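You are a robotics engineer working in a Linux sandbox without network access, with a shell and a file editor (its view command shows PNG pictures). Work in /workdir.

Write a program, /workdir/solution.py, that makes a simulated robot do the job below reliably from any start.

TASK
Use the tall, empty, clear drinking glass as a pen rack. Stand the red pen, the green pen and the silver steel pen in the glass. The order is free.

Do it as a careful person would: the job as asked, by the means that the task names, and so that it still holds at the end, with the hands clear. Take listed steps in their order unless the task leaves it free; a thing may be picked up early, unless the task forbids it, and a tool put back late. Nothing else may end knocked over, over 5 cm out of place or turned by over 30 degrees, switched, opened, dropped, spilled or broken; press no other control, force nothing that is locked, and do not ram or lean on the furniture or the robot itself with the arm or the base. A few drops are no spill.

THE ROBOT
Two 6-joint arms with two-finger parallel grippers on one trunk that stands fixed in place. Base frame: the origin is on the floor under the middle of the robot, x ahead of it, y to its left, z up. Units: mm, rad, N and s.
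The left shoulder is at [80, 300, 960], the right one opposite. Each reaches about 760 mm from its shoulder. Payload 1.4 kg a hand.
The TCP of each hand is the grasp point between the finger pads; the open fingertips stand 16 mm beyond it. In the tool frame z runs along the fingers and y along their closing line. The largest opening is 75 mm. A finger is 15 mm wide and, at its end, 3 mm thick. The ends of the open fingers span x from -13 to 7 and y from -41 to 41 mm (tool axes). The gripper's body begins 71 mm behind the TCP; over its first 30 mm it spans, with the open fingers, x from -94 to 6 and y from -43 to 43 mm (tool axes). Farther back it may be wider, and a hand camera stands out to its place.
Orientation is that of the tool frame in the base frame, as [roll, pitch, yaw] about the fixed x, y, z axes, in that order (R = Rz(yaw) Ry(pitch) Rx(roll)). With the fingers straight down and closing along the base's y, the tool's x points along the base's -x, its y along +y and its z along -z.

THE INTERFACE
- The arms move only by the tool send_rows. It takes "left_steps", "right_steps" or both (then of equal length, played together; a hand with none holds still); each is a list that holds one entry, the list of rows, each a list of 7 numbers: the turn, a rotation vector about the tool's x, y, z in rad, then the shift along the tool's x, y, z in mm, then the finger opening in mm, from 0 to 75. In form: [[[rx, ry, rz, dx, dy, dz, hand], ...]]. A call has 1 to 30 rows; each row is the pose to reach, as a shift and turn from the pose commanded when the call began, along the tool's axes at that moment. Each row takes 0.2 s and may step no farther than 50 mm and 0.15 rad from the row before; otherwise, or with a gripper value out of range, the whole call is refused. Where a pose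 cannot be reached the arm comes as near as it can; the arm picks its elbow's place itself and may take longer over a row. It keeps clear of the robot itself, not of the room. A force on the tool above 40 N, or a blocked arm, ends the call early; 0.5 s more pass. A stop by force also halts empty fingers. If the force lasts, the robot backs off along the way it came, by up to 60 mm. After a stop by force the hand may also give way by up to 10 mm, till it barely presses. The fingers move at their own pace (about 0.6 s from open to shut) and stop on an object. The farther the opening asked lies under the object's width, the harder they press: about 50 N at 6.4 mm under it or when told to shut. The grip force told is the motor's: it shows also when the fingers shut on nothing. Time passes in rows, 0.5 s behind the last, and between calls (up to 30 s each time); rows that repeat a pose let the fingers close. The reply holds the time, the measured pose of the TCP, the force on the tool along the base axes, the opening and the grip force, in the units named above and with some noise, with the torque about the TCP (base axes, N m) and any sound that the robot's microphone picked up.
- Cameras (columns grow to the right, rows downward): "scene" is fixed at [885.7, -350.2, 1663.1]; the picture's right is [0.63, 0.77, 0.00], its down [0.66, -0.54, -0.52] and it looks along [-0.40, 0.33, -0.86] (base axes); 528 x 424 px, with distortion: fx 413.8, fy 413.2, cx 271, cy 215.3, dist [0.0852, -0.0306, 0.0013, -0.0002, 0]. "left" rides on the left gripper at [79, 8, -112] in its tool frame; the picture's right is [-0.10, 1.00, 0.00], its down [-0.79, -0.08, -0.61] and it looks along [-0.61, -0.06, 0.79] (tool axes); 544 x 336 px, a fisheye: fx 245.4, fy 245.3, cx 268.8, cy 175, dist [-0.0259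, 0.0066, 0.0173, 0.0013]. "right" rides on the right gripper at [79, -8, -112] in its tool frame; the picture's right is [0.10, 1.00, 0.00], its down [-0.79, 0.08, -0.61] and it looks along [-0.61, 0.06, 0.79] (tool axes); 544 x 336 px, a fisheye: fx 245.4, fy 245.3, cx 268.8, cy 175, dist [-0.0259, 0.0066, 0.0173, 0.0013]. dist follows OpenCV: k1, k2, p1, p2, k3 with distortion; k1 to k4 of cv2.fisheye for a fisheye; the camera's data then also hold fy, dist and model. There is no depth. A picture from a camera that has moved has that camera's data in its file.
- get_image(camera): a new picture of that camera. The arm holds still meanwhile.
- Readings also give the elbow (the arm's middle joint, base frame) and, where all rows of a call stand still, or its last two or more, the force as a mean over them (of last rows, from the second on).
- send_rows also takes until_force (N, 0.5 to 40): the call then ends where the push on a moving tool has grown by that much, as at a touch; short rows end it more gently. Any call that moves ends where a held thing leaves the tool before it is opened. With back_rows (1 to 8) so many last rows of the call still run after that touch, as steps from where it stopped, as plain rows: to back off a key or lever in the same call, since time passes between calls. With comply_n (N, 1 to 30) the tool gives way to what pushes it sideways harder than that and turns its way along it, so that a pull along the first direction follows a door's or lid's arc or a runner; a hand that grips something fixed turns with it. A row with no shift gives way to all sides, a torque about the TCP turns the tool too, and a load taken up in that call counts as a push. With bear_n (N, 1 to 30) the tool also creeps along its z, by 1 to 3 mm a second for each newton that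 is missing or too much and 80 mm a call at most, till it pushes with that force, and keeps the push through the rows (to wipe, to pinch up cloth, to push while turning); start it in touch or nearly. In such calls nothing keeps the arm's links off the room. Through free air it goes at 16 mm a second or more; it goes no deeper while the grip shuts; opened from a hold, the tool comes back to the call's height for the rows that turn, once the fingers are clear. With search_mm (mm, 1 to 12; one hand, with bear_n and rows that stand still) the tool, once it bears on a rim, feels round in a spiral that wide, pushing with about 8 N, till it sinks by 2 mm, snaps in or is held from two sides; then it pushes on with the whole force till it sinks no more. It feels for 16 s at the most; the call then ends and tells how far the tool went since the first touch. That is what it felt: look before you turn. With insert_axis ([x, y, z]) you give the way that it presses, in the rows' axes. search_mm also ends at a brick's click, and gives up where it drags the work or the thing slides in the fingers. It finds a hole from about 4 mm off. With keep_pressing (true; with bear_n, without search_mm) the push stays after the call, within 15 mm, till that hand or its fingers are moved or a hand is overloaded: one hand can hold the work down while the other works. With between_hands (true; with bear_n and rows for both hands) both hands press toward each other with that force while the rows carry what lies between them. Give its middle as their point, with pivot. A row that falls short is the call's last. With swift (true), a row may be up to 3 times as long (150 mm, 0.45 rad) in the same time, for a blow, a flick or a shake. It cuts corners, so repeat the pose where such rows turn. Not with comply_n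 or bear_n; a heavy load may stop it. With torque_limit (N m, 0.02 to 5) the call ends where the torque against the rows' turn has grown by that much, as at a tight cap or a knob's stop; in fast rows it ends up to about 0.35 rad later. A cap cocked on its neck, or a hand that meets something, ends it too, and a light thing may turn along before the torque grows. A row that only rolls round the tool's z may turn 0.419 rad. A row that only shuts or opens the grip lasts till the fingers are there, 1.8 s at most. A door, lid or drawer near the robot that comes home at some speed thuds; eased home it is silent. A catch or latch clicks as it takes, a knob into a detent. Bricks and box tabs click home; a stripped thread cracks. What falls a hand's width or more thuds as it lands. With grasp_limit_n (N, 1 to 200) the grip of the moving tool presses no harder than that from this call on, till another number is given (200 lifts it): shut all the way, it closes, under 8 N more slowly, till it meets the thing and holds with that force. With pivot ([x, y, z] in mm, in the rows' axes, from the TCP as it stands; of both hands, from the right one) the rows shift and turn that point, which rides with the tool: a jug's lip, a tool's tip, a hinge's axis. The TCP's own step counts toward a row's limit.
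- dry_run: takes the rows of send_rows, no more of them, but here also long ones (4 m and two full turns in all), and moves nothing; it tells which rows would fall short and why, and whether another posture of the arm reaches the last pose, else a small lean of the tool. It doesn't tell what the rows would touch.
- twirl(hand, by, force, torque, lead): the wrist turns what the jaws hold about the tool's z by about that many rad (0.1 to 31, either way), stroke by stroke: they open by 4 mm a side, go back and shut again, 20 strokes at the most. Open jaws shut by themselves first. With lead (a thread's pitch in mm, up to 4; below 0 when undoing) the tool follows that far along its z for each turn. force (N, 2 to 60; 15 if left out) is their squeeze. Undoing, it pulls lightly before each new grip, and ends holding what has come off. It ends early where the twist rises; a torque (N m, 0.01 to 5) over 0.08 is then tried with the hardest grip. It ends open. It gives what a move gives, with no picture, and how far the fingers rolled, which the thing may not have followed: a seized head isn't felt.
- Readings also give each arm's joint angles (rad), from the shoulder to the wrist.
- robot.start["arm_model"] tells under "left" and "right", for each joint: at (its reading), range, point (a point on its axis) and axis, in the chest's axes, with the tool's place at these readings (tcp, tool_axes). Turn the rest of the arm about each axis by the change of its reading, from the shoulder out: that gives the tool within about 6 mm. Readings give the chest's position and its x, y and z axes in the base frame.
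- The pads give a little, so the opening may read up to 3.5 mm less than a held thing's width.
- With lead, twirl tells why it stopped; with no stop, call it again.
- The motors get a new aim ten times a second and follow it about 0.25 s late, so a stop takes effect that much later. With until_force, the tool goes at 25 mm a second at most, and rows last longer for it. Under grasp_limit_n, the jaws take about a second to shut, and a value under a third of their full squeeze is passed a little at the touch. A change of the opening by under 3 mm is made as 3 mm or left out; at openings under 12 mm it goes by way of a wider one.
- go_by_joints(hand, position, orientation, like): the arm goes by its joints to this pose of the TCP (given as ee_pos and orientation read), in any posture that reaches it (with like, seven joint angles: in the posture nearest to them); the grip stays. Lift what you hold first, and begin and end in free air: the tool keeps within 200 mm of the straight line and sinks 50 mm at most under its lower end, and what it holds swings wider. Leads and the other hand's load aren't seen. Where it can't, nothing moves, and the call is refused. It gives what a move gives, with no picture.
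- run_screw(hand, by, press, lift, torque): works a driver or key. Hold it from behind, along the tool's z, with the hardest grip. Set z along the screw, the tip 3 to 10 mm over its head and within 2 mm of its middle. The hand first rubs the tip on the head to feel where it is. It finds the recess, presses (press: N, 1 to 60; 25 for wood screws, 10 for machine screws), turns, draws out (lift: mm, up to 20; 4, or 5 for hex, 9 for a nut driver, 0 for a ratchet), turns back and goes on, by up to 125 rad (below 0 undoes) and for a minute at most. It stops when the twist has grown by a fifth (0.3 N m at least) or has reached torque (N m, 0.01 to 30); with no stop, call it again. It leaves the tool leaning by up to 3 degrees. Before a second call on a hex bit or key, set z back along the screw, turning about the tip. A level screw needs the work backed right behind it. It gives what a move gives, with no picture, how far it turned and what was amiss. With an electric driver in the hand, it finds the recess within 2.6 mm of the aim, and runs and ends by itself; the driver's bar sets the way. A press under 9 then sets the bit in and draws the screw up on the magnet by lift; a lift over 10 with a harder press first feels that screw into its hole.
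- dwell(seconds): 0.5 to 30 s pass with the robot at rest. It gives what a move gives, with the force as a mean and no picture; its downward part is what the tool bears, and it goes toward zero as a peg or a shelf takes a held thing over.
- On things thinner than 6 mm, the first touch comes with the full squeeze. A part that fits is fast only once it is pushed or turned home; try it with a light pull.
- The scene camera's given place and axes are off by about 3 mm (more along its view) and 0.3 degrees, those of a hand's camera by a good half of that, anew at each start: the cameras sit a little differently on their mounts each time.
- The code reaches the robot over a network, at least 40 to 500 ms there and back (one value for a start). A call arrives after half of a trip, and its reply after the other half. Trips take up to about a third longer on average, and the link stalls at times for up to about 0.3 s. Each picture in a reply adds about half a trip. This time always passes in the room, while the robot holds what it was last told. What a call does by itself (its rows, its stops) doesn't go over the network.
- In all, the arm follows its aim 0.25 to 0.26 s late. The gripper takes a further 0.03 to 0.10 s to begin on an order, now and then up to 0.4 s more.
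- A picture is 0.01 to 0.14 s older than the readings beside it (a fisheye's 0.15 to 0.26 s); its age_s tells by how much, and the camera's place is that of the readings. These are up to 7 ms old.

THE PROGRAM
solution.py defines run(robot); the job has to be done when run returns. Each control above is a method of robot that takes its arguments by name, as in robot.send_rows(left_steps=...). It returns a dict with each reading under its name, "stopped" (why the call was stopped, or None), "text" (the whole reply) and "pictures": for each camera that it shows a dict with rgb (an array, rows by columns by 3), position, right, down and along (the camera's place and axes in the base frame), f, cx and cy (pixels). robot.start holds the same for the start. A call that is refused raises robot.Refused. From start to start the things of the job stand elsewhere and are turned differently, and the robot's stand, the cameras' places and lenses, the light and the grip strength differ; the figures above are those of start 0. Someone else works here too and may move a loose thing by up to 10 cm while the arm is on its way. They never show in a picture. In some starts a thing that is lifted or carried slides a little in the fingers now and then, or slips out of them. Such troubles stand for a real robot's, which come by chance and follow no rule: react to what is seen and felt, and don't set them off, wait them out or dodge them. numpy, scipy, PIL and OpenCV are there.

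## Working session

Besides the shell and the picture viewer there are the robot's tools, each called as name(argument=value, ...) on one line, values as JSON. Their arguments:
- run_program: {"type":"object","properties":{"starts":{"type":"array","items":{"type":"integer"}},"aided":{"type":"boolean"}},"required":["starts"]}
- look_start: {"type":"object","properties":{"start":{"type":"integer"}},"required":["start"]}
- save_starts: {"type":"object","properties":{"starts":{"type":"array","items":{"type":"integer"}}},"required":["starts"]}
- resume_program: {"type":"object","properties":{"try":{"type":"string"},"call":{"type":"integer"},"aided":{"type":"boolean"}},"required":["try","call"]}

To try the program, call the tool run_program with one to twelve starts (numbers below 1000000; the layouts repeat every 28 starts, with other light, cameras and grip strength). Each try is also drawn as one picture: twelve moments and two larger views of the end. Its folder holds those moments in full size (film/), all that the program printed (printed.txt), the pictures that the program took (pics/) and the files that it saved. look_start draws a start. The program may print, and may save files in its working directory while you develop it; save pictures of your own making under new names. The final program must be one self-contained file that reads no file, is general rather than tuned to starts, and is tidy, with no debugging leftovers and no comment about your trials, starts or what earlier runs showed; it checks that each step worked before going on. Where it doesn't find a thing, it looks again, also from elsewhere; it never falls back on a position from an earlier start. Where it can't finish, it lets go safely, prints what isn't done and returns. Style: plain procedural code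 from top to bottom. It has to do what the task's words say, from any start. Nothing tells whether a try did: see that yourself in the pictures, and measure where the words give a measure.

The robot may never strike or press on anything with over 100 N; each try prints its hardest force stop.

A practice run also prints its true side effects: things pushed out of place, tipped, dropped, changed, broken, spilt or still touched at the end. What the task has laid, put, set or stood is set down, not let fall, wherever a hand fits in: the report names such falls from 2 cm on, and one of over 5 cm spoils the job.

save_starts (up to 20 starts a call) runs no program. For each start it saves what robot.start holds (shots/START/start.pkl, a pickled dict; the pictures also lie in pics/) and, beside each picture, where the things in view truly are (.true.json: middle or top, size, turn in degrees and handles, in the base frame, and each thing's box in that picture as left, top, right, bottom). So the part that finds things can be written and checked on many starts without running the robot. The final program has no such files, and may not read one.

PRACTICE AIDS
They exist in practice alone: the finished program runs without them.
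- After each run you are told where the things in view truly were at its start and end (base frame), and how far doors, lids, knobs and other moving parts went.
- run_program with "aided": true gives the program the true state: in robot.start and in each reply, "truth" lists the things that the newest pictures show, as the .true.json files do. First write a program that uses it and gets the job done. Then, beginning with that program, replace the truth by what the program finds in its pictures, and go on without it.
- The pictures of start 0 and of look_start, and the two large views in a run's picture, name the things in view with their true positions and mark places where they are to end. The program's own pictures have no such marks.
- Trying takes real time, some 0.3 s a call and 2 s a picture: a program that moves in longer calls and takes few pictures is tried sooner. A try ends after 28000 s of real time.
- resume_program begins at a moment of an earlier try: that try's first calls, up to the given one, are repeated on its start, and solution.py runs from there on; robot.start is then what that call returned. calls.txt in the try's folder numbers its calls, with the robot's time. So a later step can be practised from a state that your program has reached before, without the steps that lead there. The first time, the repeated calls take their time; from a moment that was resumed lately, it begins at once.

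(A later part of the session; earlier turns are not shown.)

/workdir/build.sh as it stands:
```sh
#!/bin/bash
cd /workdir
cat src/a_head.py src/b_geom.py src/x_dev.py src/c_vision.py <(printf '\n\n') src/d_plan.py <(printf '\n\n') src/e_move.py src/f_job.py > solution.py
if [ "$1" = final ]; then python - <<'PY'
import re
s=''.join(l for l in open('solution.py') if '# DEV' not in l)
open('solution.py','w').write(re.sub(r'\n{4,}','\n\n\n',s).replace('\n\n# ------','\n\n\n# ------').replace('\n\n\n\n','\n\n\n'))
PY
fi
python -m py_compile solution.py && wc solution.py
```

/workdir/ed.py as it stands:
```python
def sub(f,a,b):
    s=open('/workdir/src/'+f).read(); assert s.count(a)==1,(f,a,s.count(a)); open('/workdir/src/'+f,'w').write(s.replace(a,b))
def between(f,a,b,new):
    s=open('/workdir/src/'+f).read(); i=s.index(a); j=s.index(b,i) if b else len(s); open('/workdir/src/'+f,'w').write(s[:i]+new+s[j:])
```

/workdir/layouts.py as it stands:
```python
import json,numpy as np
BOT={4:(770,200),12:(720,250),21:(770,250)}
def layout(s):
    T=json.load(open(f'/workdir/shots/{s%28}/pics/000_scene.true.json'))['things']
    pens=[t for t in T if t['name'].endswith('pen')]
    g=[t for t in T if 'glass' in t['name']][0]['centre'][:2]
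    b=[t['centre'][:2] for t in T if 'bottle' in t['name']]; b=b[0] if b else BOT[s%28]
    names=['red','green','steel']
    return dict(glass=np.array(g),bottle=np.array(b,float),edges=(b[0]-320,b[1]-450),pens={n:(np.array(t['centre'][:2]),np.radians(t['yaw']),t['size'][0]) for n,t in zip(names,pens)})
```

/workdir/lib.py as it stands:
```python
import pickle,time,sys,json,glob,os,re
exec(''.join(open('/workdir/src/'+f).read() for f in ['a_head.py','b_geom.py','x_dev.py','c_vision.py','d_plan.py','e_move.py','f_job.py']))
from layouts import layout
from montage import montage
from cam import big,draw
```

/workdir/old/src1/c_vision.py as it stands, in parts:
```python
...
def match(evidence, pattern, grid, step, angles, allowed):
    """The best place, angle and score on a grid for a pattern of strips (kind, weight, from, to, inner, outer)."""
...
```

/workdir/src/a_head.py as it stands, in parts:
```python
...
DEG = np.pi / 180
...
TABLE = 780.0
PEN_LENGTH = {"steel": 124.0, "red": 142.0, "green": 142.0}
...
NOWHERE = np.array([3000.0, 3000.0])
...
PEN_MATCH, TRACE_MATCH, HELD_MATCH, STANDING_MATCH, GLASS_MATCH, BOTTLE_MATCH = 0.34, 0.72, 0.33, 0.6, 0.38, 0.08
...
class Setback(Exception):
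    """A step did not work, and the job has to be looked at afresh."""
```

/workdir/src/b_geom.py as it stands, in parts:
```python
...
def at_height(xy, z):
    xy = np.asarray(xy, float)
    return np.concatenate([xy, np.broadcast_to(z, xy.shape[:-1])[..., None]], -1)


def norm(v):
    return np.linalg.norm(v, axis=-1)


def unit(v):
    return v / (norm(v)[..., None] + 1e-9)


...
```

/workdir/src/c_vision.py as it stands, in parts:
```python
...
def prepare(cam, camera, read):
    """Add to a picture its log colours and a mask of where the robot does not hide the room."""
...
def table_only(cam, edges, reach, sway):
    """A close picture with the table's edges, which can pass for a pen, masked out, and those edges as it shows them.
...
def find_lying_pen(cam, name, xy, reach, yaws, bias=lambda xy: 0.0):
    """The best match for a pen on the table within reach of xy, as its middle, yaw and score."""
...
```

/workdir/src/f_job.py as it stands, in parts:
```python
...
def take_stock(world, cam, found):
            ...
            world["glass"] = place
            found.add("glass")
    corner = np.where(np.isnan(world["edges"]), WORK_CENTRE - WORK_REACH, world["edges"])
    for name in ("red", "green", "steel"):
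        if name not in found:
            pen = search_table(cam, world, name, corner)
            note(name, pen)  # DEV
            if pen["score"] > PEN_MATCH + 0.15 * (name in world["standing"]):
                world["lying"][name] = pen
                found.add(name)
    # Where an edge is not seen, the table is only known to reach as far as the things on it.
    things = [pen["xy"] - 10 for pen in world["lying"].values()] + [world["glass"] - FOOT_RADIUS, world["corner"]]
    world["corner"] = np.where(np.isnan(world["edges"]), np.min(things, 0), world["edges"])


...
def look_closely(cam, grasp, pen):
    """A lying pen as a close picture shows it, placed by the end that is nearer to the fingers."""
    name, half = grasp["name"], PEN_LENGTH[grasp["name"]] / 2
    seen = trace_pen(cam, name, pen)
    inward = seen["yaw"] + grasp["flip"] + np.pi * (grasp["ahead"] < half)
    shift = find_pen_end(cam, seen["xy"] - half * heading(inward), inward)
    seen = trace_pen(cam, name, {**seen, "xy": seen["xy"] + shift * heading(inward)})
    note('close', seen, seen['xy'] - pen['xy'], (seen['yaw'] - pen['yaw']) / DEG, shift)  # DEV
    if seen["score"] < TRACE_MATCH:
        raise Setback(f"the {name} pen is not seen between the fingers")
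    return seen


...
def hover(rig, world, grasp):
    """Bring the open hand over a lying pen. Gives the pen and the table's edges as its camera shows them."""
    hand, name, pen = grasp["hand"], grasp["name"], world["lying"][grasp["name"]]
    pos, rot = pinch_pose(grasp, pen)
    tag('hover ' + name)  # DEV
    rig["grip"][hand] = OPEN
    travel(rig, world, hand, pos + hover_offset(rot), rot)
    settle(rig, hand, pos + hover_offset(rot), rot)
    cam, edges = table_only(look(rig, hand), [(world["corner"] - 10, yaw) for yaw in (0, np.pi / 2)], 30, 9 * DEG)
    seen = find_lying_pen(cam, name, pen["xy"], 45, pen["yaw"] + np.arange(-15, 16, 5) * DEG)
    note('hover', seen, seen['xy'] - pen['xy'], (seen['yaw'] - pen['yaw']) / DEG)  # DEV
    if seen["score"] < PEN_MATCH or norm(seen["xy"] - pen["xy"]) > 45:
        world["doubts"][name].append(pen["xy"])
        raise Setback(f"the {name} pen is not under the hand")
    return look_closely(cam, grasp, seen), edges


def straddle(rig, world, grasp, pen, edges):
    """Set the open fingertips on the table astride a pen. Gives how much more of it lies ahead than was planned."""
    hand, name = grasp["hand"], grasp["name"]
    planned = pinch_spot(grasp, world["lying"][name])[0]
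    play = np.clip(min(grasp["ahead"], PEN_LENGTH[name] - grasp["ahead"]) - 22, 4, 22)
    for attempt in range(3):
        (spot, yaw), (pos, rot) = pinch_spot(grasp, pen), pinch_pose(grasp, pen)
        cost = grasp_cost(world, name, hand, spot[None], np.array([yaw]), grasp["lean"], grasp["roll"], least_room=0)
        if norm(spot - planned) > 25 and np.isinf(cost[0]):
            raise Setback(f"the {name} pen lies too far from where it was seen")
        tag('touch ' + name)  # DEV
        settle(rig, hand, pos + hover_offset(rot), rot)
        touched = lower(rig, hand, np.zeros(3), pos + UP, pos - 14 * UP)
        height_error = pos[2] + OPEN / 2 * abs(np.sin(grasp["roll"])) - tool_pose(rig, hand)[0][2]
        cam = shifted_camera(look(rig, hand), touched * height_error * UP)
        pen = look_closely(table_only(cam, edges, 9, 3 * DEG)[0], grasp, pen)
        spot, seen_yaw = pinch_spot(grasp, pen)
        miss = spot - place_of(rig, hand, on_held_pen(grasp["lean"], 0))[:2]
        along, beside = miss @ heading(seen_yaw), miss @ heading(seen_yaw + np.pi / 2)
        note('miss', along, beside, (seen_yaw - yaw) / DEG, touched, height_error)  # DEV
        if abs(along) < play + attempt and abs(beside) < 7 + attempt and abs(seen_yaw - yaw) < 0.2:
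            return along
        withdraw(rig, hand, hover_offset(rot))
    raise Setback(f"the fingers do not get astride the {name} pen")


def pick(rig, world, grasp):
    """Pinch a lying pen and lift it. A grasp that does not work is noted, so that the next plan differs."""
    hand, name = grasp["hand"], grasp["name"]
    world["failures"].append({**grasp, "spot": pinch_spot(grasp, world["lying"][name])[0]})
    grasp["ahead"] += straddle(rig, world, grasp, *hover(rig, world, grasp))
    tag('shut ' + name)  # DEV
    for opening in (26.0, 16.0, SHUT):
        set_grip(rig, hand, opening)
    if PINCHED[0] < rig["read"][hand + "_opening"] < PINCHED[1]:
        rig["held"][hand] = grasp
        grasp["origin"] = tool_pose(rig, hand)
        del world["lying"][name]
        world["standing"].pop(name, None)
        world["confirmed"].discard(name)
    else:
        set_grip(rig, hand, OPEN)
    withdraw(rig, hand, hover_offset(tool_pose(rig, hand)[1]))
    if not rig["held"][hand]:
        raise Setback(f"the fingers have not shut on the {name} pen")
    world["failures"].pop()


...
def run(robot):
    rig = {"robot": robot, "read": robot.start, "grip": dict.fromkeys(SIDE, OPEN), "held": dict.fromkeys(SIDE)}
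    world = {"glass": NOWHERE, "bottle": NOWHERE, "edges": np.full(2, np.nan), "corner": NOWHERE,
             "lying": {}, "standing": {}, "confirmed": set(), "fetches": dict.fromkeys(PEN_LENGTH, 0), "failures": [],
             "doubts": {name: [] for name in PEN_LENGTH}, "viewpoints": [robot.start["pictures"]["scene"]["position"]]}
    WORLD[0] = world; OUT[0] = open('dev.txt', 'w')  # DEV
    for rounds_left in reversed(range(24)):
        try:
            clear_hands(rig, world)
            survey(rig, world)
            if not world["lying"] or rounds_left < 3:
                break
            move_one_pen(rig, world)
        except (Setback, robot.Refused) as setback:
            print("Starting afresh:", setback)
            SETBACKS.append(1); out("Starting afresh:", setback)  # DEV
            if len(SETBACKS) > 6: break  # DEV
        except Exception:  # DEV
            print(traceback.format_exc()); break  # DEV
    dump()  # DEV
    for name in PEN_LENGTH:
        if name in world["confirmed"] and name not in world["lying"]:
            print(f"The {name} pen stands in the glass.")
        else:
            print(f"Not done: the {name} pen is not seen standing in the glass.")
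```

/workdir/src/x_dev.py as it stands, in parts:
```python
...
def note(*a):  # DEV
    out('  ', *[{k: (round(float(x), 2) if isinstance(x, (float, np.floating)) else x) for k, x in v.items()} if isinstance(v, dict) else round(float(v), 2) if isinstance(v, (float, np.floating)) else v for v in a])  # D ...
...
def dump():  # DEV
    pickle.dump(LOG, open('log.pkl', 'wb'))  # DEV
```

View /workdir/tmp/m1.png

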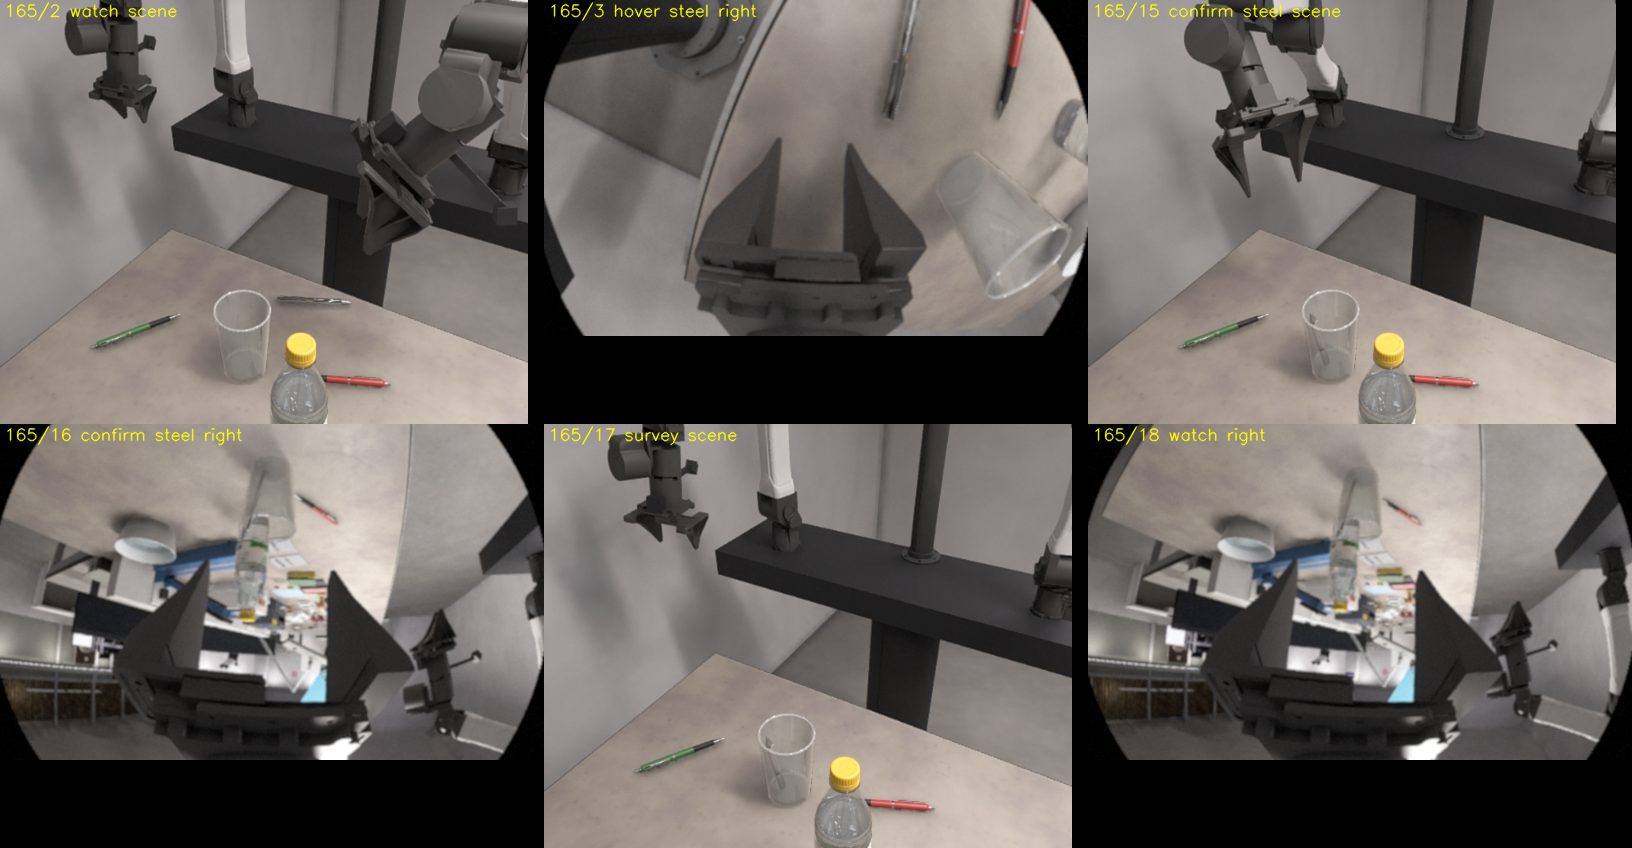

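```bash
cd /workdir && export OMP_NUM_THREADS=1 && cat > tmp/hovertest.py <<'EOF'
import sys; sys.path.insert(0,'.')
from lib import *
import lib; lib.note=lambda *a:None
from numpy import array, inf, nan
from multiprocessing import Pool
def one(d):
    R=[]
    if not os.path.exists(d+'/log.pkl'): return R
    L=pickle.load(open(d+'/log.pkl','rb'))
    for l in open(d+'/dev.txt'):
        l=l.strip()
        if l.startswith("{'name'"): g=eval(l)
        m=re.match(r'pic (\d+)',l)
        if not m: continue
        e=L[int(m.group(1))]
        if not e['tag'].startswith('hover'): continue
        name=e['tag'].split()[1]; w=e['world']; pen=w['lying'][name]
        cam,_=table_only(prepare(e['cam'],e['camera'],e['read']),[(w["corner"] - 10, yaw) for yaw in (0, np.pi / 2)], 30, 9 * DEG)
        T=[t for t in e['truth'] or [] if t['name'].endswith('pen') and t['centre'][2]<790 and t['name'].startswith('steel')==(name=='steel')]
        T=min(T,key=lambda t:norm(np.array(t['centre'][:2])-pen['xy'])) if T else None
        res=[]
        for flip in (0,np.pi):
            s=find_lying_pen(cam,name,pen['xy'],60,pen['yaw']+flip+np.arange(-15,16,5)*DEG); s['yaw']-=flip
            lib.TRACE_MATCH=-9
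            c=look_closely(cam,g,s)
            res.append((s['score'],c['score'],s['xy']-pen['xy'],c['xy']-pen['xy']))
        R.append(dict(d=d[5:],i=int(m.group(1)),name=name,lean=g['lean']/DEG,res=res,true=None if T is None else np.array(T['centre'][:2])-pen['xy'],sight=unit(at_height(pen['xy'],TABLE)-cam['position'])[:2]))
    return R
D=sorted(sum([glob.glob(f'runs/{int(r):03d}_*') for r in sys.argv[1].split(',')],[]))
with Pool(2) as p: R=sum(p.map(one,D),[])
pickle.dump(R,open('tmp/hover.pkl','wb'))
for r in R:
    a,b=r['res']
    if b[0]>a[0]-0.03 or a[1]<0.8 or norm(a[2])>40 or a[0]<0.45: print(r['d'],r['i'],r['name'],round(r['lean']),'true',r['true'],*['| %.2f %.2f %s %s'%(x[0],x[1],x[2].round(),x[3].round()) for x in r['res']])
print(len(R))
EOF
time python tmp/hovertest.py 13,14,17
```

```text
013_start140 1 steel -30 true [-1.5  7. ] | 0.70 0.96 [-16.  -4.] [-14.  -2.] | 0.71 0.96 [-16.  -4.] [-14.  -2.]
013_start140 4 steel -40 true [ 1. 11.] | 0.70 0.98 [ 2. -2.] [26.  6.] | 0.70 0.98 [ 2. -2.] [26.  5.]
013_start140 10 steel 10 true [1.5 5. ] | 0.64 0.95 [-1.  8.] [-1.  9.] | 0.64 0.95 [0. 3.] [-2. 10.]
013_start141 3 steel 0 true [-5.5  0. ] | 0.57 0.89 [ -3. -12.] [-11.   4.] | 0.57 0.89 [ -4. -10.] [-10.   2.]
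013_start142 3 steel 10 true [-10.   4.] | 0.52 0.99 [-10.   2.] [-14.   3.] | 0.52 0.99 [-10.   5.] [-14.   3.]
013_start143 3 steel 10 true [-0.5 -7.5] | 0.60 0.97 [0. 0.] [-7. -6.] | 0.60 0.97 [-2. -2.] [-7. -6.]
013_start143 16 red -35 true [ 84. -43.] | 0.64 0.82 [ 54. -36.] [ 47. -36.] | 0.39 0.83 [ 70. -37.] [ 48. -36.]
013_start144 1 steel -30 true [ 67. -53.] | 0.48 0.78 [ 54. -40.] [ 52. -37.] | 0.49 0.78 [ 56. -41.] [ 52. -37.]
013_start144 3 steel -40 true [-8. 11.] | 0.67 0.99 [-2. 15.] [12.  9.] | 0.67 0.99 [-2. 15.] [12.  9.]
013_start144 9 steel 20 true [-6.5  9. ] | 0.67 0.95 [-4.  8.] [-5. 16.] | 0.67 0.95 [-4. 10.] [-5. 16.]
013_start144 35 red 5 true [-5.5 12.5] | 0.72 1.00 [-10.  16.] [-10.  18.] | 0.70 0.65 [ -9. -24.] [ -9. -32.]
013_start145 3 steel 10 true [-4.5 -3.5] | 0.55 0.98 [-6.  1.] [-4. -7.] | 0.55 0.97 [-6.  4.] [-4. -7.]
013_start146 3 steel 10 true [-1.  13.5] | 0.63 0.94 [-1. 11.] [-3. 18.] | 0.63 0.94 [1. 8.] [-4. 18.]
013_start147 3 steel 5 true [-3.5 -8.5] | 0.55 0.95 [-5. -5.] [-5. -3.] | 0.55 0.95 [-5. -5.] [-5. -3.]
013_start147 16 red 15 true [  6.  -17.5] | 0.67 1.00 [  6. -24.] [  6. -25.] | 0.71 0.69 [-14.  14.] [-14.  15.]
013_start148 1 steel -20 true [28. 78.] | 0.72 0.84 [26. 64.] [25. 66.] | 0.71 0.84 [24. 63.] [25. 66.]
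013_start148 3 steel -30 true [-0.5  4.5] | 0.67 0.89 [ -8. -14.] [-5. -3.] | 0.67 0.89 [ -8. -14.] [-5. -3.]
013_start148 6 steel -25 true [-1.  4.] | 0.70 0.86 [-6. -6.] [-6. -6.] | 0.70 0.86 [-6. -6.] [-6. -6.]
013_start148 11 steel 15 true [-2.5  5.5] | 0.71 0.93 [-2. -2.] [-1.  5.] | 0.71 0.93 [-2.  0.] [-1.  4.]
013_start149 1 steel -15 true [-2.  13.5] | 0.71 0.99 [-1. 18.] [ 9. 25.] | 0.70 0.99 [-0. 18.] [ 9. 25.]
013_start149 3 steel -30 true [-2.  13.5] | 0.73 0.99 [ 0. 18.] [15. 31.] | 0.73 0.99 [ 0. 18.] [15. 31.]
013_start149 9 steel 10 true [-2.  7.] | 0.64 0.85 [-1.  7.] [-4. 17.] | 0.64 0.86 [0. 4.] [-4. 17.]
013_start150 3 steel 10 true [ 72.5 -47.5] | 0.38 0.68 [ 66. -25.] [ 64. -24.] | 0.38 0.68 [ 66. -25.] [ 64. -24.]
013_start150 7 steel 10 true [ 3.5 -1. ] | 0.64 0.93 [6. 4.] [ 5. 16.] | 0.63 0.93 [8. 4.] [ 5. 16.]
013_start151 3 steel 5 true [-11.5   8. ] | 0.53 0.96 [-11.  20.] [-9. 21.] | 0.53 0.96 [-14.  22.] [-12.  22.]
014_start152 3 steel 10 true [-10.5   7.5] | 0.60 0.95 [-6.  6.] [-24. -13.] | 0.60 0.95 [-5.  7.] [-24. -13.]
014_start152 36 green -40 true [-6.   5.5] | 0.41 0.97 [-2.  3.] [-5.  6.] | 0.35 0.97 [-2. 12.] [-5.  6.]
014_start153 3 steel 0 true [-8.5 12. ] | 0.55 0.97 [-2. 10.] [-2. 12.] | 0.54 0.97 [-2.  8.] [-2. 12.]
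014_start154 3 steel 10 true [0.5 2.5] | 0.64 0.84 [5. 8.] [ 5. 10.] | 0.63 0.84 [6. 7.] [ 6. 10.]
014_start155 5 steel 5 true [  15.5 -101. ] | 0.14 0.17 [70.  8.] [ 76. -37.] | 0.14 0.17 [70.  8.] [ 76. -37.]
014_start155 11 steel 10 true [-5. -2.] | 0.68 1.00 [ -5. -10.] [ 0. -7.] | 0.68 1.00 [ -4. -10.] [-1. -7.]
014_start156 3 steel 10 true [4.  1.5] | 0.55 0.96 [ 4. -0.] [-1. -4.] | 0.55 0.96 [ 2. -4.] [-2. -4.]
014_start157 1 steel -25 true [-8.5  0. ] | 0.71 1.00 [-10.   1.] [-9.  0.] | 0.71 1.00 [-10.   1.] [-9.  0.]
014_start157 6 steel 10 true [-7.  -2.5] | 0.61 0.92 [-6.  2.] [-8. 10.] | 0.60 0.92 [-6. -0.] [-8. 10.]
014_start158 3 steel 5 true [-2.   2.5] | 0.61 0.91 [ 4. -6.] [-7.  9.] | 0.61 0.92 [ 2. -6.] [-6. 10.]
014_start159 3 steel 25 true [4.  6.5] | 0.73 1.00 [-1.  2.] [3. 6.] | 0.72 1.00 [0. 3.] [3. 5.]
014_start160 1 steel -40 true [-2.  2.] | 0.69 1.00 [-6.  1.] [1. 1.] | 0.70 1.00 [-5.  1.] [1. 1.]
014_start160 7 steel 5 true [ 4.5 -5.5] | 0.67 0.92 [  4. -19.] [16. -4.] | 0.67 0.92 [  6. -18.] [16. -3.]
014_start161 1 steel -15 true [ 1.  -9.5] | 0.59 0.89 [-6. -4.] [-16.   4.] | 0.60 0.89 [-4. -4.] [-16.   4.]
014_start161 6 steel 15 true [ -7.5 -22.5] | 0.58 0.83 [-11.  -8.] [ -9. -21.] | 0.58 0.84 [-11.  -4.] [ -9. -20.]
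014_start161 11 steel 15 true [ -4.5 -22.5] | 0.59 0.86 [-6. -2.] [ -5. -22.] | 0.58 0.86 [-6. -4.] [ -5. -22.]
014_start161 21 steel 15 true [ -1.5 -14.5] | 0.61 0.90 [-8. -2.] [ -1. -21.] | 0.61 0.90 [-6. -6.] [ -1. -21.]
014_start161 37 steel 15 true [-2.  -8.5] | 0.60 0.87 [-4. -2.] [ -3. -16.] | 0.60 0.87 [-4. -2.] [ -3. -16.]
014_start161 47 steel 15 true [ -1.5 -13.5] | 0.58 0.92 [-4. -8.] [ -3. -18.] | 0.58 0.92 [-4. -6.] [ -3. -18.]
014_start162 3 steel 10 true [ 3.5 -0.5] | 0.65 0.99 [-6. -1.] [-14.  12.] | 0.64 0.99 [-6. -2.] [-14.  12.]
014_start163 3 steel 15 true [-7.  9.] | 0.67 0.92 [-4. 10.] [-4.  7.] | 0.67 0.91 [-4.  8.] [-4.  7.]
014_start163 16 steel 5 true None | 0.23 0.09 [-2. 11.] [-4. 11.] | 0.23 0.10 [-6. 11.] [-7. 11.]
017_start159 3 steel 25 true [4.  6.5] | 0.74 1.00 [-1.  2.] [3. 5.] | 0.73 1.00 [0. 2.] [3. 4.]
017_start159 19 red 5 true [ 45.5 -24. ] | 0.38 0.99 [ 48. -24.] [ 49. -34.] | 0.34 0.99 [ 50. -29.] [ 51. -33.]
017_start161 1 steel -15 true [  0.  -10.5] | 0.60 0.90 [-6. -4.] [-17.   3.] | 0.61 0.90 [-4. -5.] [-16.   3.]
017_start161 4 steel -10 true [ -3.5 -12. ] | 0.60 0.79 [-8. -8.] [ 1. -8.] | 0.61 0.80 [ -6. -10.] [ 0. -8.]
017_start161 9 steel 15 true [ -6. -18.] | 0.60 0.83 [-9. -2.] [ -8. -18.] | 0.60 0.83 [-9.  2.] [ -8. -18.]
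017_start164 3 steel 10 true [-10.   0.] | 0.53 0.83 [-12.  -0.] [-14.  -2.] | 0.53 0.80 [-12.   2.] [-15.   0.]
017_start165 3 steel 10 true [41. 38.] | 0.66 0.86 [50. 40.] [48. 55.] | 0.66 0.86 [49. 42.] [48. 54.]
017_start165 7 steel 25 true [ 6. -2.] | 0.64 0.91 [11. -8.] [12. -7.] | 0.65 0.92 [11. -8.] [11. -7.]
017_start165 20 red 15 true [ 23. -39.] | 0.58 0.50 [5. 6.] [-1. 20.] | 0.60 0.99 [ 28. -40.] [ 29. -43.]
017_start165 24 red 30 true [ 23. -39.] | 0.71 0.48 [12. -5.] [-1. 22.] | 0.72 0.99 [ 30. -42.] [ 30. -43.]
017_start165 28 red 15 true [ 23. -39.] | 0.58 0.49 [6. 6.] [-2. 23.] | 0.60 0.99 [ 28. -41.] [ 29. -44.]
017_start165 48 red 30 true [ 23. -39.] | 0.70 0.45 [11. -4.] [-3. 25.] | 0.72 0.99 [ 29. -42.] [ 30. -43.]
017_start165 50 red -15 true [ 23. -39.] | 0.65 0.95 [1. 0.] [ 14. -27.] | 0.76 0.95 [ 18. -36.] [ 14. -27.]
017_start166 3 steel 15 true [-4.5  1.5] | 0.65 1.00 [-3.  2.] [-2.  3.] | 0.65 0.99 [-6.  0.] [-5.  1.]
017_start167 3 steel 5 true [ 4. 12.] | 0.64 0.91 [4. 1.] [ 1. -3.] | 0.64 0.91 [ 2. -2.] [ 1. -3.]
017_start167 18 red -40 true [6.5 2.5] | 0.61 0.95 [ 68. -58.] [ 67. -54.] | 0.58 0.95 [ 68. -54.] [ 67. -54.]
017_start167 20 red -20 true [6.5 2.5] | 0.64 0.98 [ 38. -24.] [19. -8.] | 0.60 0.98 [ 57. -42.] [ 26. -15.]
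017_start167 39 red -35 true [6.5 2.5] | 0.60 0.98 [ 58. -48.] [ 30. -19.] | 0.60 0.97 [ 67. -52.] [ 36. -24.]
017_start167 41 red -35 true [6.5 2.5] | 0.62 0.97 [ 42. -26.] [ 47. -33.] | 0.60 0.97 [ 58. -44.] [ 48. -34.]
017_start167 43 red -40 true [-51.  43.] | 0.63 0.94 [2. 4.] [-27.  32.] | 0.65 0.94 [-15.  22.] [-28.  32.]
017_start168 1 steel -30 true [-9.5  4.5] | 0.69 0.98 [-20.  -4.] [-20.  -3.] | 0.70 0.98 [-20.  -4.] [-19.  -4.]
017_start172 1 steel -30 true [-4.  -1.5] | 0.63 0.95 [-7.  2.] [-8.  4.] | 0.64 0.95 [-4.  0.] [-8.  3.]
017_start172 6 steel 20 true [-1.   0.5] | 0.69 0.98 [-2.  2.] [-3.  5.] | 0.69 0.98 [-2.  1.] [-2.  5.]
017_start176 1 steel -20 true [-2.  5.] | 0.69 0.92 [-8. -6.] [-9. -2.] | 0.69 0.92 [-8. -5.] [-9. -2.]
017_start176 6 steel 15 true [2. 0.] | 0.64 0.89 [-8. -8.] [ -2. -11.] | 0.65 0.89 [-8. -8.] [ -2. -11.]
017_start176 9 steel -10 true [-11.   8.] | 0.54 0.94 [-20.  12.] [-36.  22.] | 0.53 0.95 [-23.  14.] [-36.  22.]
017_start176 14 steel 15 true [-4.5 -1. ] | 0.56 0.84 [-4.  4.] [-3. 10.] | 0.56 0.84 [-4.  2.] [-3. 11.]
017_start176 52 green -40 true [ 3.5 -2. ] | 0.44 0.92 [-6. -2.] [-5. -7.] | 0.38 0.91 [-1. -8.] [-6. -7.]
017_start179 3 steel 5 true [47.5 23.5] | 0.50 0.96 [46. 40.] [48. 40.] | 0.50 0.96 [42. 40.] [48. 41.]
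017_start179 7 steel 5 true [ 5.  -2.5] | 0.60 0.90 [-0. 10.] [ 3. 10.] | 0.60 0.90 [ 0. 10.] [ 4. 10.]
017_start186 3 steel 10 true [ 3. -1.] | 0.63 0.89 [2. 8.] [4. 9.] | 0.63 0.90 [1. 9.] [4. 9.]
017_start186 8 steel 10 true [-0.5  6. ] | 0.62 0.89 [-1.  6.] [-3. 10.] | 0.62 0.89 [-2.  7.] [-3. 10.]
017_start189 1 steel -15 true [-10.  70.] | 0.54 1.00 [-8. 68.] [-22.  77.] | 0.53 1.00 [-8. 68.] [-22.  77.]
017_start189 3 steel -10 true [2. 1.] | 0.56 0.93 [-4.  3.] [-9.  8.] | 0.56 0.93 [-2.  2.] [-9.  8.]
017_start189 9 steel 15 true [-4.5  0.5] | 0.61 0.85 [-6. 12.] [-3.  5.] | 0.61 0.85 [-5. 10.] [-4.  5.]
207
real	1m14.340s
user	2m17.550s
sys	0m1.213s
```

```bash
cd /workdir && export OMP_NUM_THREADS=1 && python - <<'EOF'
from ed import *
sub('f_job.py','''                world["lying"][name] = pen
                found.add(name)
''','''                # A half hidden pen matches in the wrong place each time, so a hand's closer sighting of it stands.
                match, closer = world["sightings"].get(name, (NOWHERE, None))
                world["lying"][name] = {**(closer if norm(pen["xy"] - match) < 8 else pen), "match": pen["xy"]}
                found.add(name)
''')
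sub('f_job.py','''    if seen["score"] < TRACE_MATCH:
        raise Setback(f"the {name} pen is not seen between the fingers")
    return seen
''','''    return seen
''')
between('f_job.py','''    seen = find_lying_pen(cam, name, pen["xy"], 45,''','def straddle','''    sightings = []
    for flip in (0, np.pi):
        match = find_lying_pen(cam, name, pen["xy"], 60, pen["yaw"] + flip + np.arange(-15, 16, 5) * DEG)
        note('hover', match, match['xy'] - pen['xy'])  # DEV
        seen = look_closely(cam, grasp, {**match, "yaw": match["yaw"] - flip})
        if match["score"] > PEN_MATCH and seen["score"] > TRACE_MATCH:
            sightings.append({**seen, "score": match["score"] + seen["score"]})
    if not sightings:
        world["doubts"][name].append(pen["match"])
        world["sightings"].pop(name, None)
        raise Setback(f"the {name} pen is not under the hand")
    seen = max(sightings, key=lambda seen: seen["score"])
    # Along a slanting line of sight, a shift of the pen can't be told from an error in the hand's height.
    sight = unit(at_height(seen["xy"], TABLE) - cam["position"])[:2]
    return {**seen, "xy": seen["xy"] - sight * ((seen["xy"] - pen["xy"]) @ sight)}, edges


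''')
sub('f_job.py','''        if norm(spot - planned) > 25 and np.isinf(cost[0]):
''','''        if norm(spot - planned) > (60 if cost[0] < 40 else 25):
            world["sightings"][name] = world["lying"][name]["match"], pen
''')
sub('f_job.py','''        pen = look_closely(table_only(cam, edges, 9, 3 * DEG)[0], grasp, pen)
''','''        pen = look_closely(table_only(cam, edges, 9, 3 * DEG)[0], grasp, pen)
        if pen["score"] < TRACE_MATCH:
            raise Setback(f"the {name} pen is not seen between the fingers")
''')
sub('f_job.py','''        world["standing"].pop(name, None)
''','''        world["sightings"].pop(name, None)
        world["standing"].pop(name, None)
''')
sub('f_job.py','''"doubts": {name: [] for name in PEN_LENGTH},''','''"doubts": {name: [] for name in PEN_LENGTH}, "sightings": {},''')
EOF
./build.sh
```

```text
 1353  9093 68435 solution.py
```

run_program(starts=[165,167,168,186,176,84,53,31,104,161,40,48], aided=true)

```text
start 165: the program ran to its end; ended at 452 s after 351 calls; force stops 0; side effects: none; picture: runs/018_start165/film.png
truly, at the start (base frame, mm): pen middle [579.0, 195.0, 785.0], turned -65.0 degrees; drinking glass middle [624.0, 63.0, 838.0], turned -99.0 degrees; pen middle [651.0, -118.0, 785.0], turned 148.0 degrees; steel pen middle [454.0, 91.0, 785.0], turned 116.0 degrees; water bottle middle [720.0, 200.0, 886.0], turned -90.0 degrees; foil pouch middle [730.0, 330.0, 782.0], turned -95.0 degrees; lid middle [720.0, 200.0, 990.0], turned -90.0 degrees; foil pouch middle [730.0, 440.0, 782.0], turned -86.0 degrees; sponge middle [725.0, 565.0, 796.0]
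truly, at the end (base frame, mm): pen middle [618.0, 47.0, 853.0], turned -174.0 degrees; drinking glass middle [624.0, 63.0, 838.0], turned -98.0 degrees; pen middle [600.0, 61.0, 858.0], turned -138.0 degrees; steel pen middle [626.0, 59.0, 844.0], turned -155.0 degrees
truly, parts that move: sealer arm turns from 0 (shut) to 24 (open) degrees: -0 at the start, -0 to -0 on the way, -0 at the end
Starting afresh: the red pen lies too far from where it was seen
Once more: the green pen is held up in the glass
Once more: the green pen is held up in the glass
The steel pen stands in the glass.
The red pen stands in the glass.
The green pen stands in the glass.

start 167: the program ran to its end; ended at 462 s after 301 calls; force stops 0; side effects: none; picture: runs/018_start167/film.png
truly, at the start (base frame, mm): pen middle [613.0, 194.0, 785.0], turned 140.0 degrees; drinking glass middle [702.0, 37.0, 838.0], turned -140.0 degrees; pen middle [609.0, -266.0, 785.0], turned 17.0 degrees; steel pen middle [474.0, 40.0, 785.0], turned 66.0 degrees; foil pouch middle [730.0, 280.0, 782.0], turned -95.0 degrees; water bottle middle [720.0, 150.0, 886.0], turned -90.0 degrees; foil pouch middle [730.0, 390.0, 782.0], turned -86.0 degrees; lid middle [720.0, 150.0, 990.0], turned -90.0 degrees; sponge middle [725.0, 515.0, 796.0]
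truly, at the end (base frame, mm): pen middle [712.0, 54.0, 858.0], turned 60.0 degrees; drinking glass middle [701.0, 35.0, 838.0], turned -144.0 degrees; pen middle [685.0, 36.0, 856.0], turned 154.0 degrees; steel pen middle [713.0, 34.0, 851.0], turned 65.0 degrees
truly, parts that move: sealer arm turns from 0 (shut) to 24 (open) degrees: -0 at the start, -0 to -0 on the way, -0 at the end; cleaner start button slides from 0 (shut) to 2 (open) mm: -0 at the start, -0 to -0 on the way, -0 at the end; top bench pedestal drawer slides from 0 (shut) to 455 (open) mm: 0 at the start, 0 to 0 on the way, 0 at the end
Once more: the steel pen is held up in the glass
Starting afresh: the red pen lies too far from where it was seen
The steel pen stands in the glass.
The red pen stands in the glass.
The green pen stands in the glass.

start 168: the program ran to its end; ended at 615 s after 376 calls; force stops 0; side effects: none; picture: runs/018_start168/film.png
truly, at the start (base frame, mm): pen middle [527.0, 192.0, 785.0], turned -155.0 degrees; drinking glass middle [778.0, -168.0, 838.0], turned -108.0 degrees; pen middle [643.0, -191.0, 785.0], turned 86.0 degrees; steel pen middle [537.0, 32.0, 785.0], turned 17.0 degrees; foil pouch middle [780.0, 280.0, 782.0], turned -95.0 degrees; water bottle middle [770.0, 150.0, 886.0], turned -90.0 degrees; foil pouch middle [780.0, 390.0, 782.0], turned -86.0 degrees; lid middle [770.0, 150.0, 990.0], turned -90.0 degrees; sponge middle [775.0, 515.0, 796.0]
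truly, at the end (base frame, mm): pen middle [764.0, -160.0, 853.0], turned 44.0 degrees; drinking glass middle [776.0, -165.0, 838.0], turned -109.0 degrees; pen middle [778.0, -155.0, 852.0], turned -40.0 degrees; steel pen middle [775.0, -173.0, 844.0], turned 161.0 degrees
truly, parts that move: top bench pedestal drawer slides from 0 (shut) to 455 (open) mm: 0 at the start, 0 to 0 on the way, 0 at the end
Once more: the pen has slipped out of the right hand
Starting afresh: the pen has slipped out of the right hand
Once more: the red pen has turned between the fingers
The steel pen stands in the glass.
The red pen stands in the glass.
The green pen stands in the glass.

start 186: the program ran to its end; ended at 659 s after 397 calls; force stops 0; side effects: none; picture: runs/018_start186/film.png
truly, at the start (base frame, mm): pen middle [602.0, 144.0, 785.0], turned 32.0 degrees; drinking glass middle [711.0, -10.0, 838.0], turned 40.0 degrees; pen middle [627.0, -105.0, 785.0], turned -9.0 degrees; steel pen middle [452.0, -73.0, 785.0], turned 125.0 degrees; water bottle middle [720.0, 200.0, 886.0], turned -90.0 degrees; foil pouch middle [730.0, 330.0, 782.0], turned -95.0 degrees; lid middle [720.0, 200.0, 990.0], turned -90.0 degrees; foil pouch middle [730.0, 440.0, 782.0], turned -86.0 degrees; sponge middle [725.0, 565.0, 796.0]
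truly, at the end (base frame, mm): pen middle [696.0, -25.0, 859.0], turned -142.0 degrees; drinking glass middle [711.0, -10.0, 838.0], turned 39.0 degrees; pen middle [689.0, -9.0, 858.0], turned -1.0 degrees; steel pen middle [715.0, -8.0, 844.0], turned -87.0 degrees
truly, parts that move: sealer arm turns from 0 (shut) to 24 (open) degrees: -0 at the start, -0 to -0 on the way, -0 at the end
Starting afresh: the pen has slipped out of the right hand
Starting afresh: the left hand was stopped: stopped in row 1 (right hand): the held thing left the tool; the commanded pose is now the measured one
Once more: the pen has slipped out of the right hand
Starting afresh: the pen has slipped out of the right hand
Once more: the pen has slipped out of the right hand
Starting afresh: the pen has slipped out of the right hand
The steel pen stands in the glass.
The red pen stands in the glass.
The green pen stands in the glass.

start 176: the program ran to its end; ended at 584 s after 410 calls; force stops 0; side effects: none; picture: runs/018_start176/film.png
truly, at the start (base frame, mm): pen middle [602.0, 234.0, 785.0], turned 167.0 degrees; drinking glass middle [754.0, -45.0, 838.0], turned -111.0 degrees; pen middle [701.0, -202.0, 785.0], turned 137.0 degrees; steel pen middle [548.0, -119.0, 785.0], turned 62.0 degrees; water bottle middle [770.0, 200.0, 886.0], turned -90.0 degrees; foil pouch middle [780.0, 330.0, 782.0], turned -95.0 degrees; lid middle [770.0, 200.0, 990.0], turned -90.0 degrees; foil pouch middle [780.0, 440.0, 782.0], turned -86.0 degrees
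truly, at the end (base frame, mm): pen middle [741.0, -33.0, 853.0], turned 23.0 degrees; drinking glass middle [754.0, -44.0, 838.0], turned -111.0 degrees; pen middle [759.0, -25.0, 857.0], turned 100.0 degrees; steel pen middle [754.0, -54.0, 844.0], turned 22.0 degrees
truly, parts that move: sealer arm turns from 0 (shut) to 24 (open) degrees: -0 at the start, -0 to -0 on the way, -0 at the end
Starting afresh: the pen has slipped out of the right hand
Starting afresh: the fingers do not get astride the green pen
The steel pen stands in the glass.
The red pen stands in the glass.
The green pen stands in the glass.

start 84: the program ran to its end; ended at 493 s after 326 calls; force stops 0; side effects: none; picture: runs/018_start84/film.png
truly, at the start (base frame, mm): pen middle [527.0, 192.0, 785.0], turned -155.0 degrees; drinking glass middle [778.0, -168.0, 838.0], turned -108.0 degrees; pen middle [643.0, -191.0, 785.0], turned 86.0 degrees; steel pen middle [537.0, 32.0, 785.0], turned 17.0 degrees; foil pouch middle [780.0, 280.0, 782.0], turned -95.0 degrees; water bottle middle [770.0, 150.0, 886.0], turned -90.0 degrees; foil pouch middle [780.0, 390.0, 782.0], turned -86.0 degrees; lid middle [770.0, 150.0, 990.0], turned -90.0 degrees; sponge middle [775.0, 515.0, 796.0]
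truly, at the end (base frame, mm): pen middle [795.0, -185.0, 860.0], turned 146.0 degrees; drinking glass middle [777.0, -168.0, 838.0], turned -109.0 degrees; pen middle [772.0, -159.0, 853.0], turned -23.0 degrees; steel pen middle [772.0, -173.0, 845.0], turned 128.0 degrees
truly, parts that move: top bench pedestal drawer slides from 0 (shut) to 455 (open) mm: 0 at the start, 0 to 0 on the way, 0 at the end
Once more: the steel pen is not seen clearly over the glass
The steel pen stands in the glass.
The red pen stands in the glass.
The green pen stands in the glass.

start 53: the program ran to its end; ended at 561 s after 390 calls; force stops 0; side effects: none; picture: runs/018_start53/film.png
truly, at the start (base frame, mm): pen middle [579.0, 195.0, 785.0], turned -65.0 degrees; drinking glass middle [624.0, 63.0, 838.0], turned -99.0 degrees; pen middle [651.0, -118.0, 785.0], turned 148.0 degrees; steel pen middle [454.0, 91.0, 785.0], turned 116.0 degrees; water bottle middle [720.0, 200.0, 886.0], turned -90.0 degrees; foil pouch middle [730.0, 330.0, 782.0], turned -95.0 degrees; lid middle [720.0, 200.0, 990.0], turned -90.0 degrees; foil pouch middle [730.0, 440.0, 782.0], turned -86.0 degrees; sponge middle [725.0, 565.0, 796.0]
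truly, at the end (base frame, mm): pen middle [611.0, 50.0, 857.0], turned 12.0 degrees; drinking glass middle [624.0, 63.0, 838.0], turned -99.0 degrees; pen middle [605.0, 71.0, 858.0], turned 171.0 degrees; steel pen middle [629.0, 67.0, 845.0], turned -61.0 degrees
truly, parts that move: sealer arm turns from 0 (shut) to 24 (open) degrees: -0 at the start, -0 to -0 on the way, -0 at the end; top bench pedestal drawer slides from 0 (shut) to 455 (open) mm: 0 at the start, 0 to 0 on the way, 0 at the end
Starting afresh: the steel pen lies too far from where it was seen
Once more: the pen has slipped out of the left hand
Starting afresh: the pen has slipped out of the left hand
Starting afresh: the pen has slipped out of the right hand
The steel pen stands in the glass.
The red pen stands in the glass.
The green pen stands in the glass.

start 31: the program ran to its end; ended at 362 s after 269 calls; force stops 0; side effects: none; picture: runs/018_start31/film.png
truly, at the start (base frame, mm): pen middle [642.0, 87.0, 785.0], turned 178.0 degrees; drinking glass middle [605.0, -7.0, 838.0], turned 37.0 degrees; pen middle [551.0, -197.0, 785.0], turned 83.0 degrees; steel pen middle [432.0, -39.0, 785.0], turned 65.0 degrees; water bottle middle [720.0, 200.0, 886.0], turned -90.0 degrees; foil pouch middle [730.0, 330.0, 782.0], turned -95.0 degrees; lid middle [720.0, 200.0, 990.0], turned -90.0 degrees; foil pouch middle [730.0, 440.0, 782.0], turned -86.0 degrees; sponge middle [725.0, 565.0, 796.0]
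truly, at the end (base frame, mm): pen middle [605.0, 0.0, 852.0], turned -55.0 degrees; drinking glass middle [604.0, -7.0, 838.0], turned 37.0 degrees; pen middle [586.0, -18.0, 858.0], turned 48.0 degrees; steel pen middle [610.0, -25.0, 851.0], turned -55.0 degrees
truly, parts that move: sealer arm turns from 0 (shut) to 24 (open) degrees: -0 at the start, -0 to -0 on the way, -0 at the end
Starting afresh: the steel pen lies too far from where it was seen
Once more: the steel pen is not seen clearly over the glass
Once more: the steel pen is not seen clearly over the glass
The steel pen stands in the glass.
The red pen stands in the glass.
The green pen stands in the glass.

start 104: the program ran to its end; ended at 1334 s after 980 calls; force stops 0; side effects: none; picture: runs/018_start104/film.png
truly, at the start (base frame, mm): pen middle [566.0, 14.0, 785.0], turned 15.0 degrees; drinking glass middle [710.0, 32.0, 838.0], turned -61.0 degrees; pen middle [695.0, -224.0, 785.0], turned -145.0 degrees; steel pen middle [589.0, -80.0, 785.0], turned 177.0 degrees; foil pouch middle [780.0, 280.0, 782.0], turned -95.0 degrees; water bottle middle [770.0, 150.0, 886.0], turned -90.0 degrees; foil pouch middle [780.0, 390.0, 782.0], turned -86.0 degrees; lid middle [770.0, 150.0, 990.0], turned -90.0 degrees; sponge middle [775.0, 515.0, 796.0]
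truly, at the end (base frame, mm): pen middle [677.0, 29.0, 854.0], turned 67.0 degrees; drinking glass middle [687.0, 17.0, 838.0], turned -58.0 degrees; pen middle [681.0, 20.0, 860.0], turned 141.0 degrees; steel pen middle [694.0, 18.0, 845.0], turned -92.0 degrees
truly, parts that move: sealer arm turns from 0 (shut) to 24 (open) degrees: -0 at the start, -0 to -0 on the way, -0 at the end; top bench pedestal drawer slides from 0 (shut) to 455 (open) mm: 0 at the start, 0 to 0 on the way, 0 at the end
Once more: the steel pen does not come to the middle of the glass
Once more: the steel pen is held up in the glass
Once more: the steel pen is held up in the glass
Starting afresh: the steel pen does not go into the glass
Once more: the steel pen is not seen clearly over the glass
Once more: the steel pen is not seen clearly over the glass
Once more: the steel pen is held up in the glass
Starting afresh: the steel pen does not go into the glass
Once more: the steel pen is not seen clearly over the glass
Once more: the steel pen is not seen clearly over the glass
Once more: the steel pen is held up in the glass
Starting afresh: the steel pen does not go into the glass
Once more: the steel pen is not seen clearly over the glass
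Once more: the steel pen is not seen clearly over the glass
Once more: the steel pen is held up in the glass
Starting afresh: the steel pen does not go into the glass
Once more: the steel pen does not come to the middle of the glass
Once more: the steel pen is not seen clearly over the glass
Once more: the steel pen is not seen clearly over the glass
Starting afresh: the steel pen does not go into the glass
Once more: the steel pen is held up in the glass
Once more: the steel pen is held up in the glass
Once more: the green pen is held up in the glass
The steel pen stands in the glass.
The red pen stands in the glass.
The green pen stands in the glass.

start 161: the program ran to its end; ended at 537 s after 407 calls; force stops 0; side effects: none; picture: runs/018_start161/film.png
truly, at the start (base frame, mm): pen middle [569.0, 335.0, 785.0], turned 175.0 degrees; drinking glass middle [775.0, 114.0, 838.0], turned 12.0 degrees; pen middle [587.0, -73.0, 785.0], turned 20.0 degrees; steel pen middle [560.0, 172.0, 785.0], turned -29.0 degrees
truly, at the end (base frame, mm): pen middle [757.0, 127.0, 856.0], turned -146.0 degrees; drinking glass middle [774.0, 113.0, 838.0], turned 13.0 degrees; pen middle [770.0, 122.0, 852.0], turned 154.0 degrees; steel pen middle [770.0, 102.0, 845.0], turned -8.0 degrees
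truly, parts that move: sealer arm turns from 0 (shut) to 24 (open) degrees: -0 at the start, -0 to -0 on the way, -0 at the end; top bench pedestal drawer slides from 0 (shut) to 455 (open) mm: 0 at the start, 0 to 0 on the way, 0 at the end
Starting afresh: the red pen is not seen between the fingers
Starting afresh: the pen has slipped out of the right hand
The steel pen stands in the glass.
The red pen stands in the glass.
The green pen stands in the glass.

start 40: the program ran to its end; ended at 475 s after 325 calls; force stops 0; side effects: none; picture: runs/018_start40/film.png
truly, at the start (base frame, mm): pen middle [537.0, 325.0, 785.0], turned 43.0 degrees; drinking glass middle [628.0, 88.0, 838.0], turned -144.0 degrees; pen middle [654.0, -93.0, 785.0], turned -88.0 degrees; steel pen middle [470.0, -51.0, 785.0], turned -120.0 degrees; sponge middle [725.0, 615.0, 796.0]; foil pouch middle [730.0, 490.0, 782.0], turned -86.0 degrees
truly, at the end (base frame, mm): pen middle [619.0, 104.0, 857.0], turned -42.0 degrees; drinking glass middle [628.0, 90.0, 838.0], turned -142.0 degrees; pen middle [609.0, 84.0, 857.0], turned 5.0 degrees; steel pen middle [637.0, 89.0, 845.0], turned -101.0 degrees; lid middle [720.0, 250.0, 990.0], turned -90.0 degrees; water bottle middle [720.0, 250.0, 886.0], turned -90.0 degrees
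truly, parts that move: sealer arm turns from 0 (shut) to 24 (open) degrees: -0 at the start, -0 to -0 on the way, -0 at the end; top bench pedestal drawer slides from 0 (shut) to 455 (open) mm: 0 at the start, 0 to 0 on the way, 0 at the end
Once more: the pen has slipped out of the left hand
Starting afresh: the pen has slipped out of the left hand
The steel pen stands in the glass.
The red pen stands in the glass.
The green pen stands in the glass.

start 48: the program ran to its end; ended at 569 s after 402 calls; force stops 0; side effects: none; picture: runs/018_start48/film.png
truly, at the start (base frame, mm): pen middle [566.0, 14.0, 785.0], turned 15.0 degrees; drinking glass middle [710.0, 32.0, 838.0], turned -61.0 degrees; pen middle [695.0, -224.0, 785.0], turned -145.0 degrees; steel pen middle [589.0, -80.0, 785.0], turned 177.0 degrees; foil pouch middle [780.0, 280.0, 782.0], turned -95.0 degrees; water bottle middle [770.0, 150.0, 886.0], turned -90.0 degrees; foil pouch middle [780.0, 390.0, 782.0], turned -86.0 degrees; lid middle [770.0, 150.0, 990.0], turned -90.0 degrees; sponge middle [775.0, 515.0, 796.0]
truly, at the end (base frame, mm): pen middle [707.0, 37.0, 858.0], turned -173.0 degrees; drinking glass middle [727.0, 43.0, 838.0], turned -60.0 degrees; pen middle [711.0, 53.0, 857.0], turned -7.0 degrees; steel pen middle [731.0, 40.0, 844.0], turned 81.0 degrees
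truly, parts that move: sealer arm turns from 0 (shut) to 24 (open) degrees: -0 at the start, -0 to -0 on the way, -0 at the end
Starting afresh: the steel pen is not under the hand
Once more: the steel pen is held up in the glass
Once more: the steel pen is held up in the glass
The steel pen stands in the glass.
The red pen stands in the glass.
The green pen stands in the glass.
```

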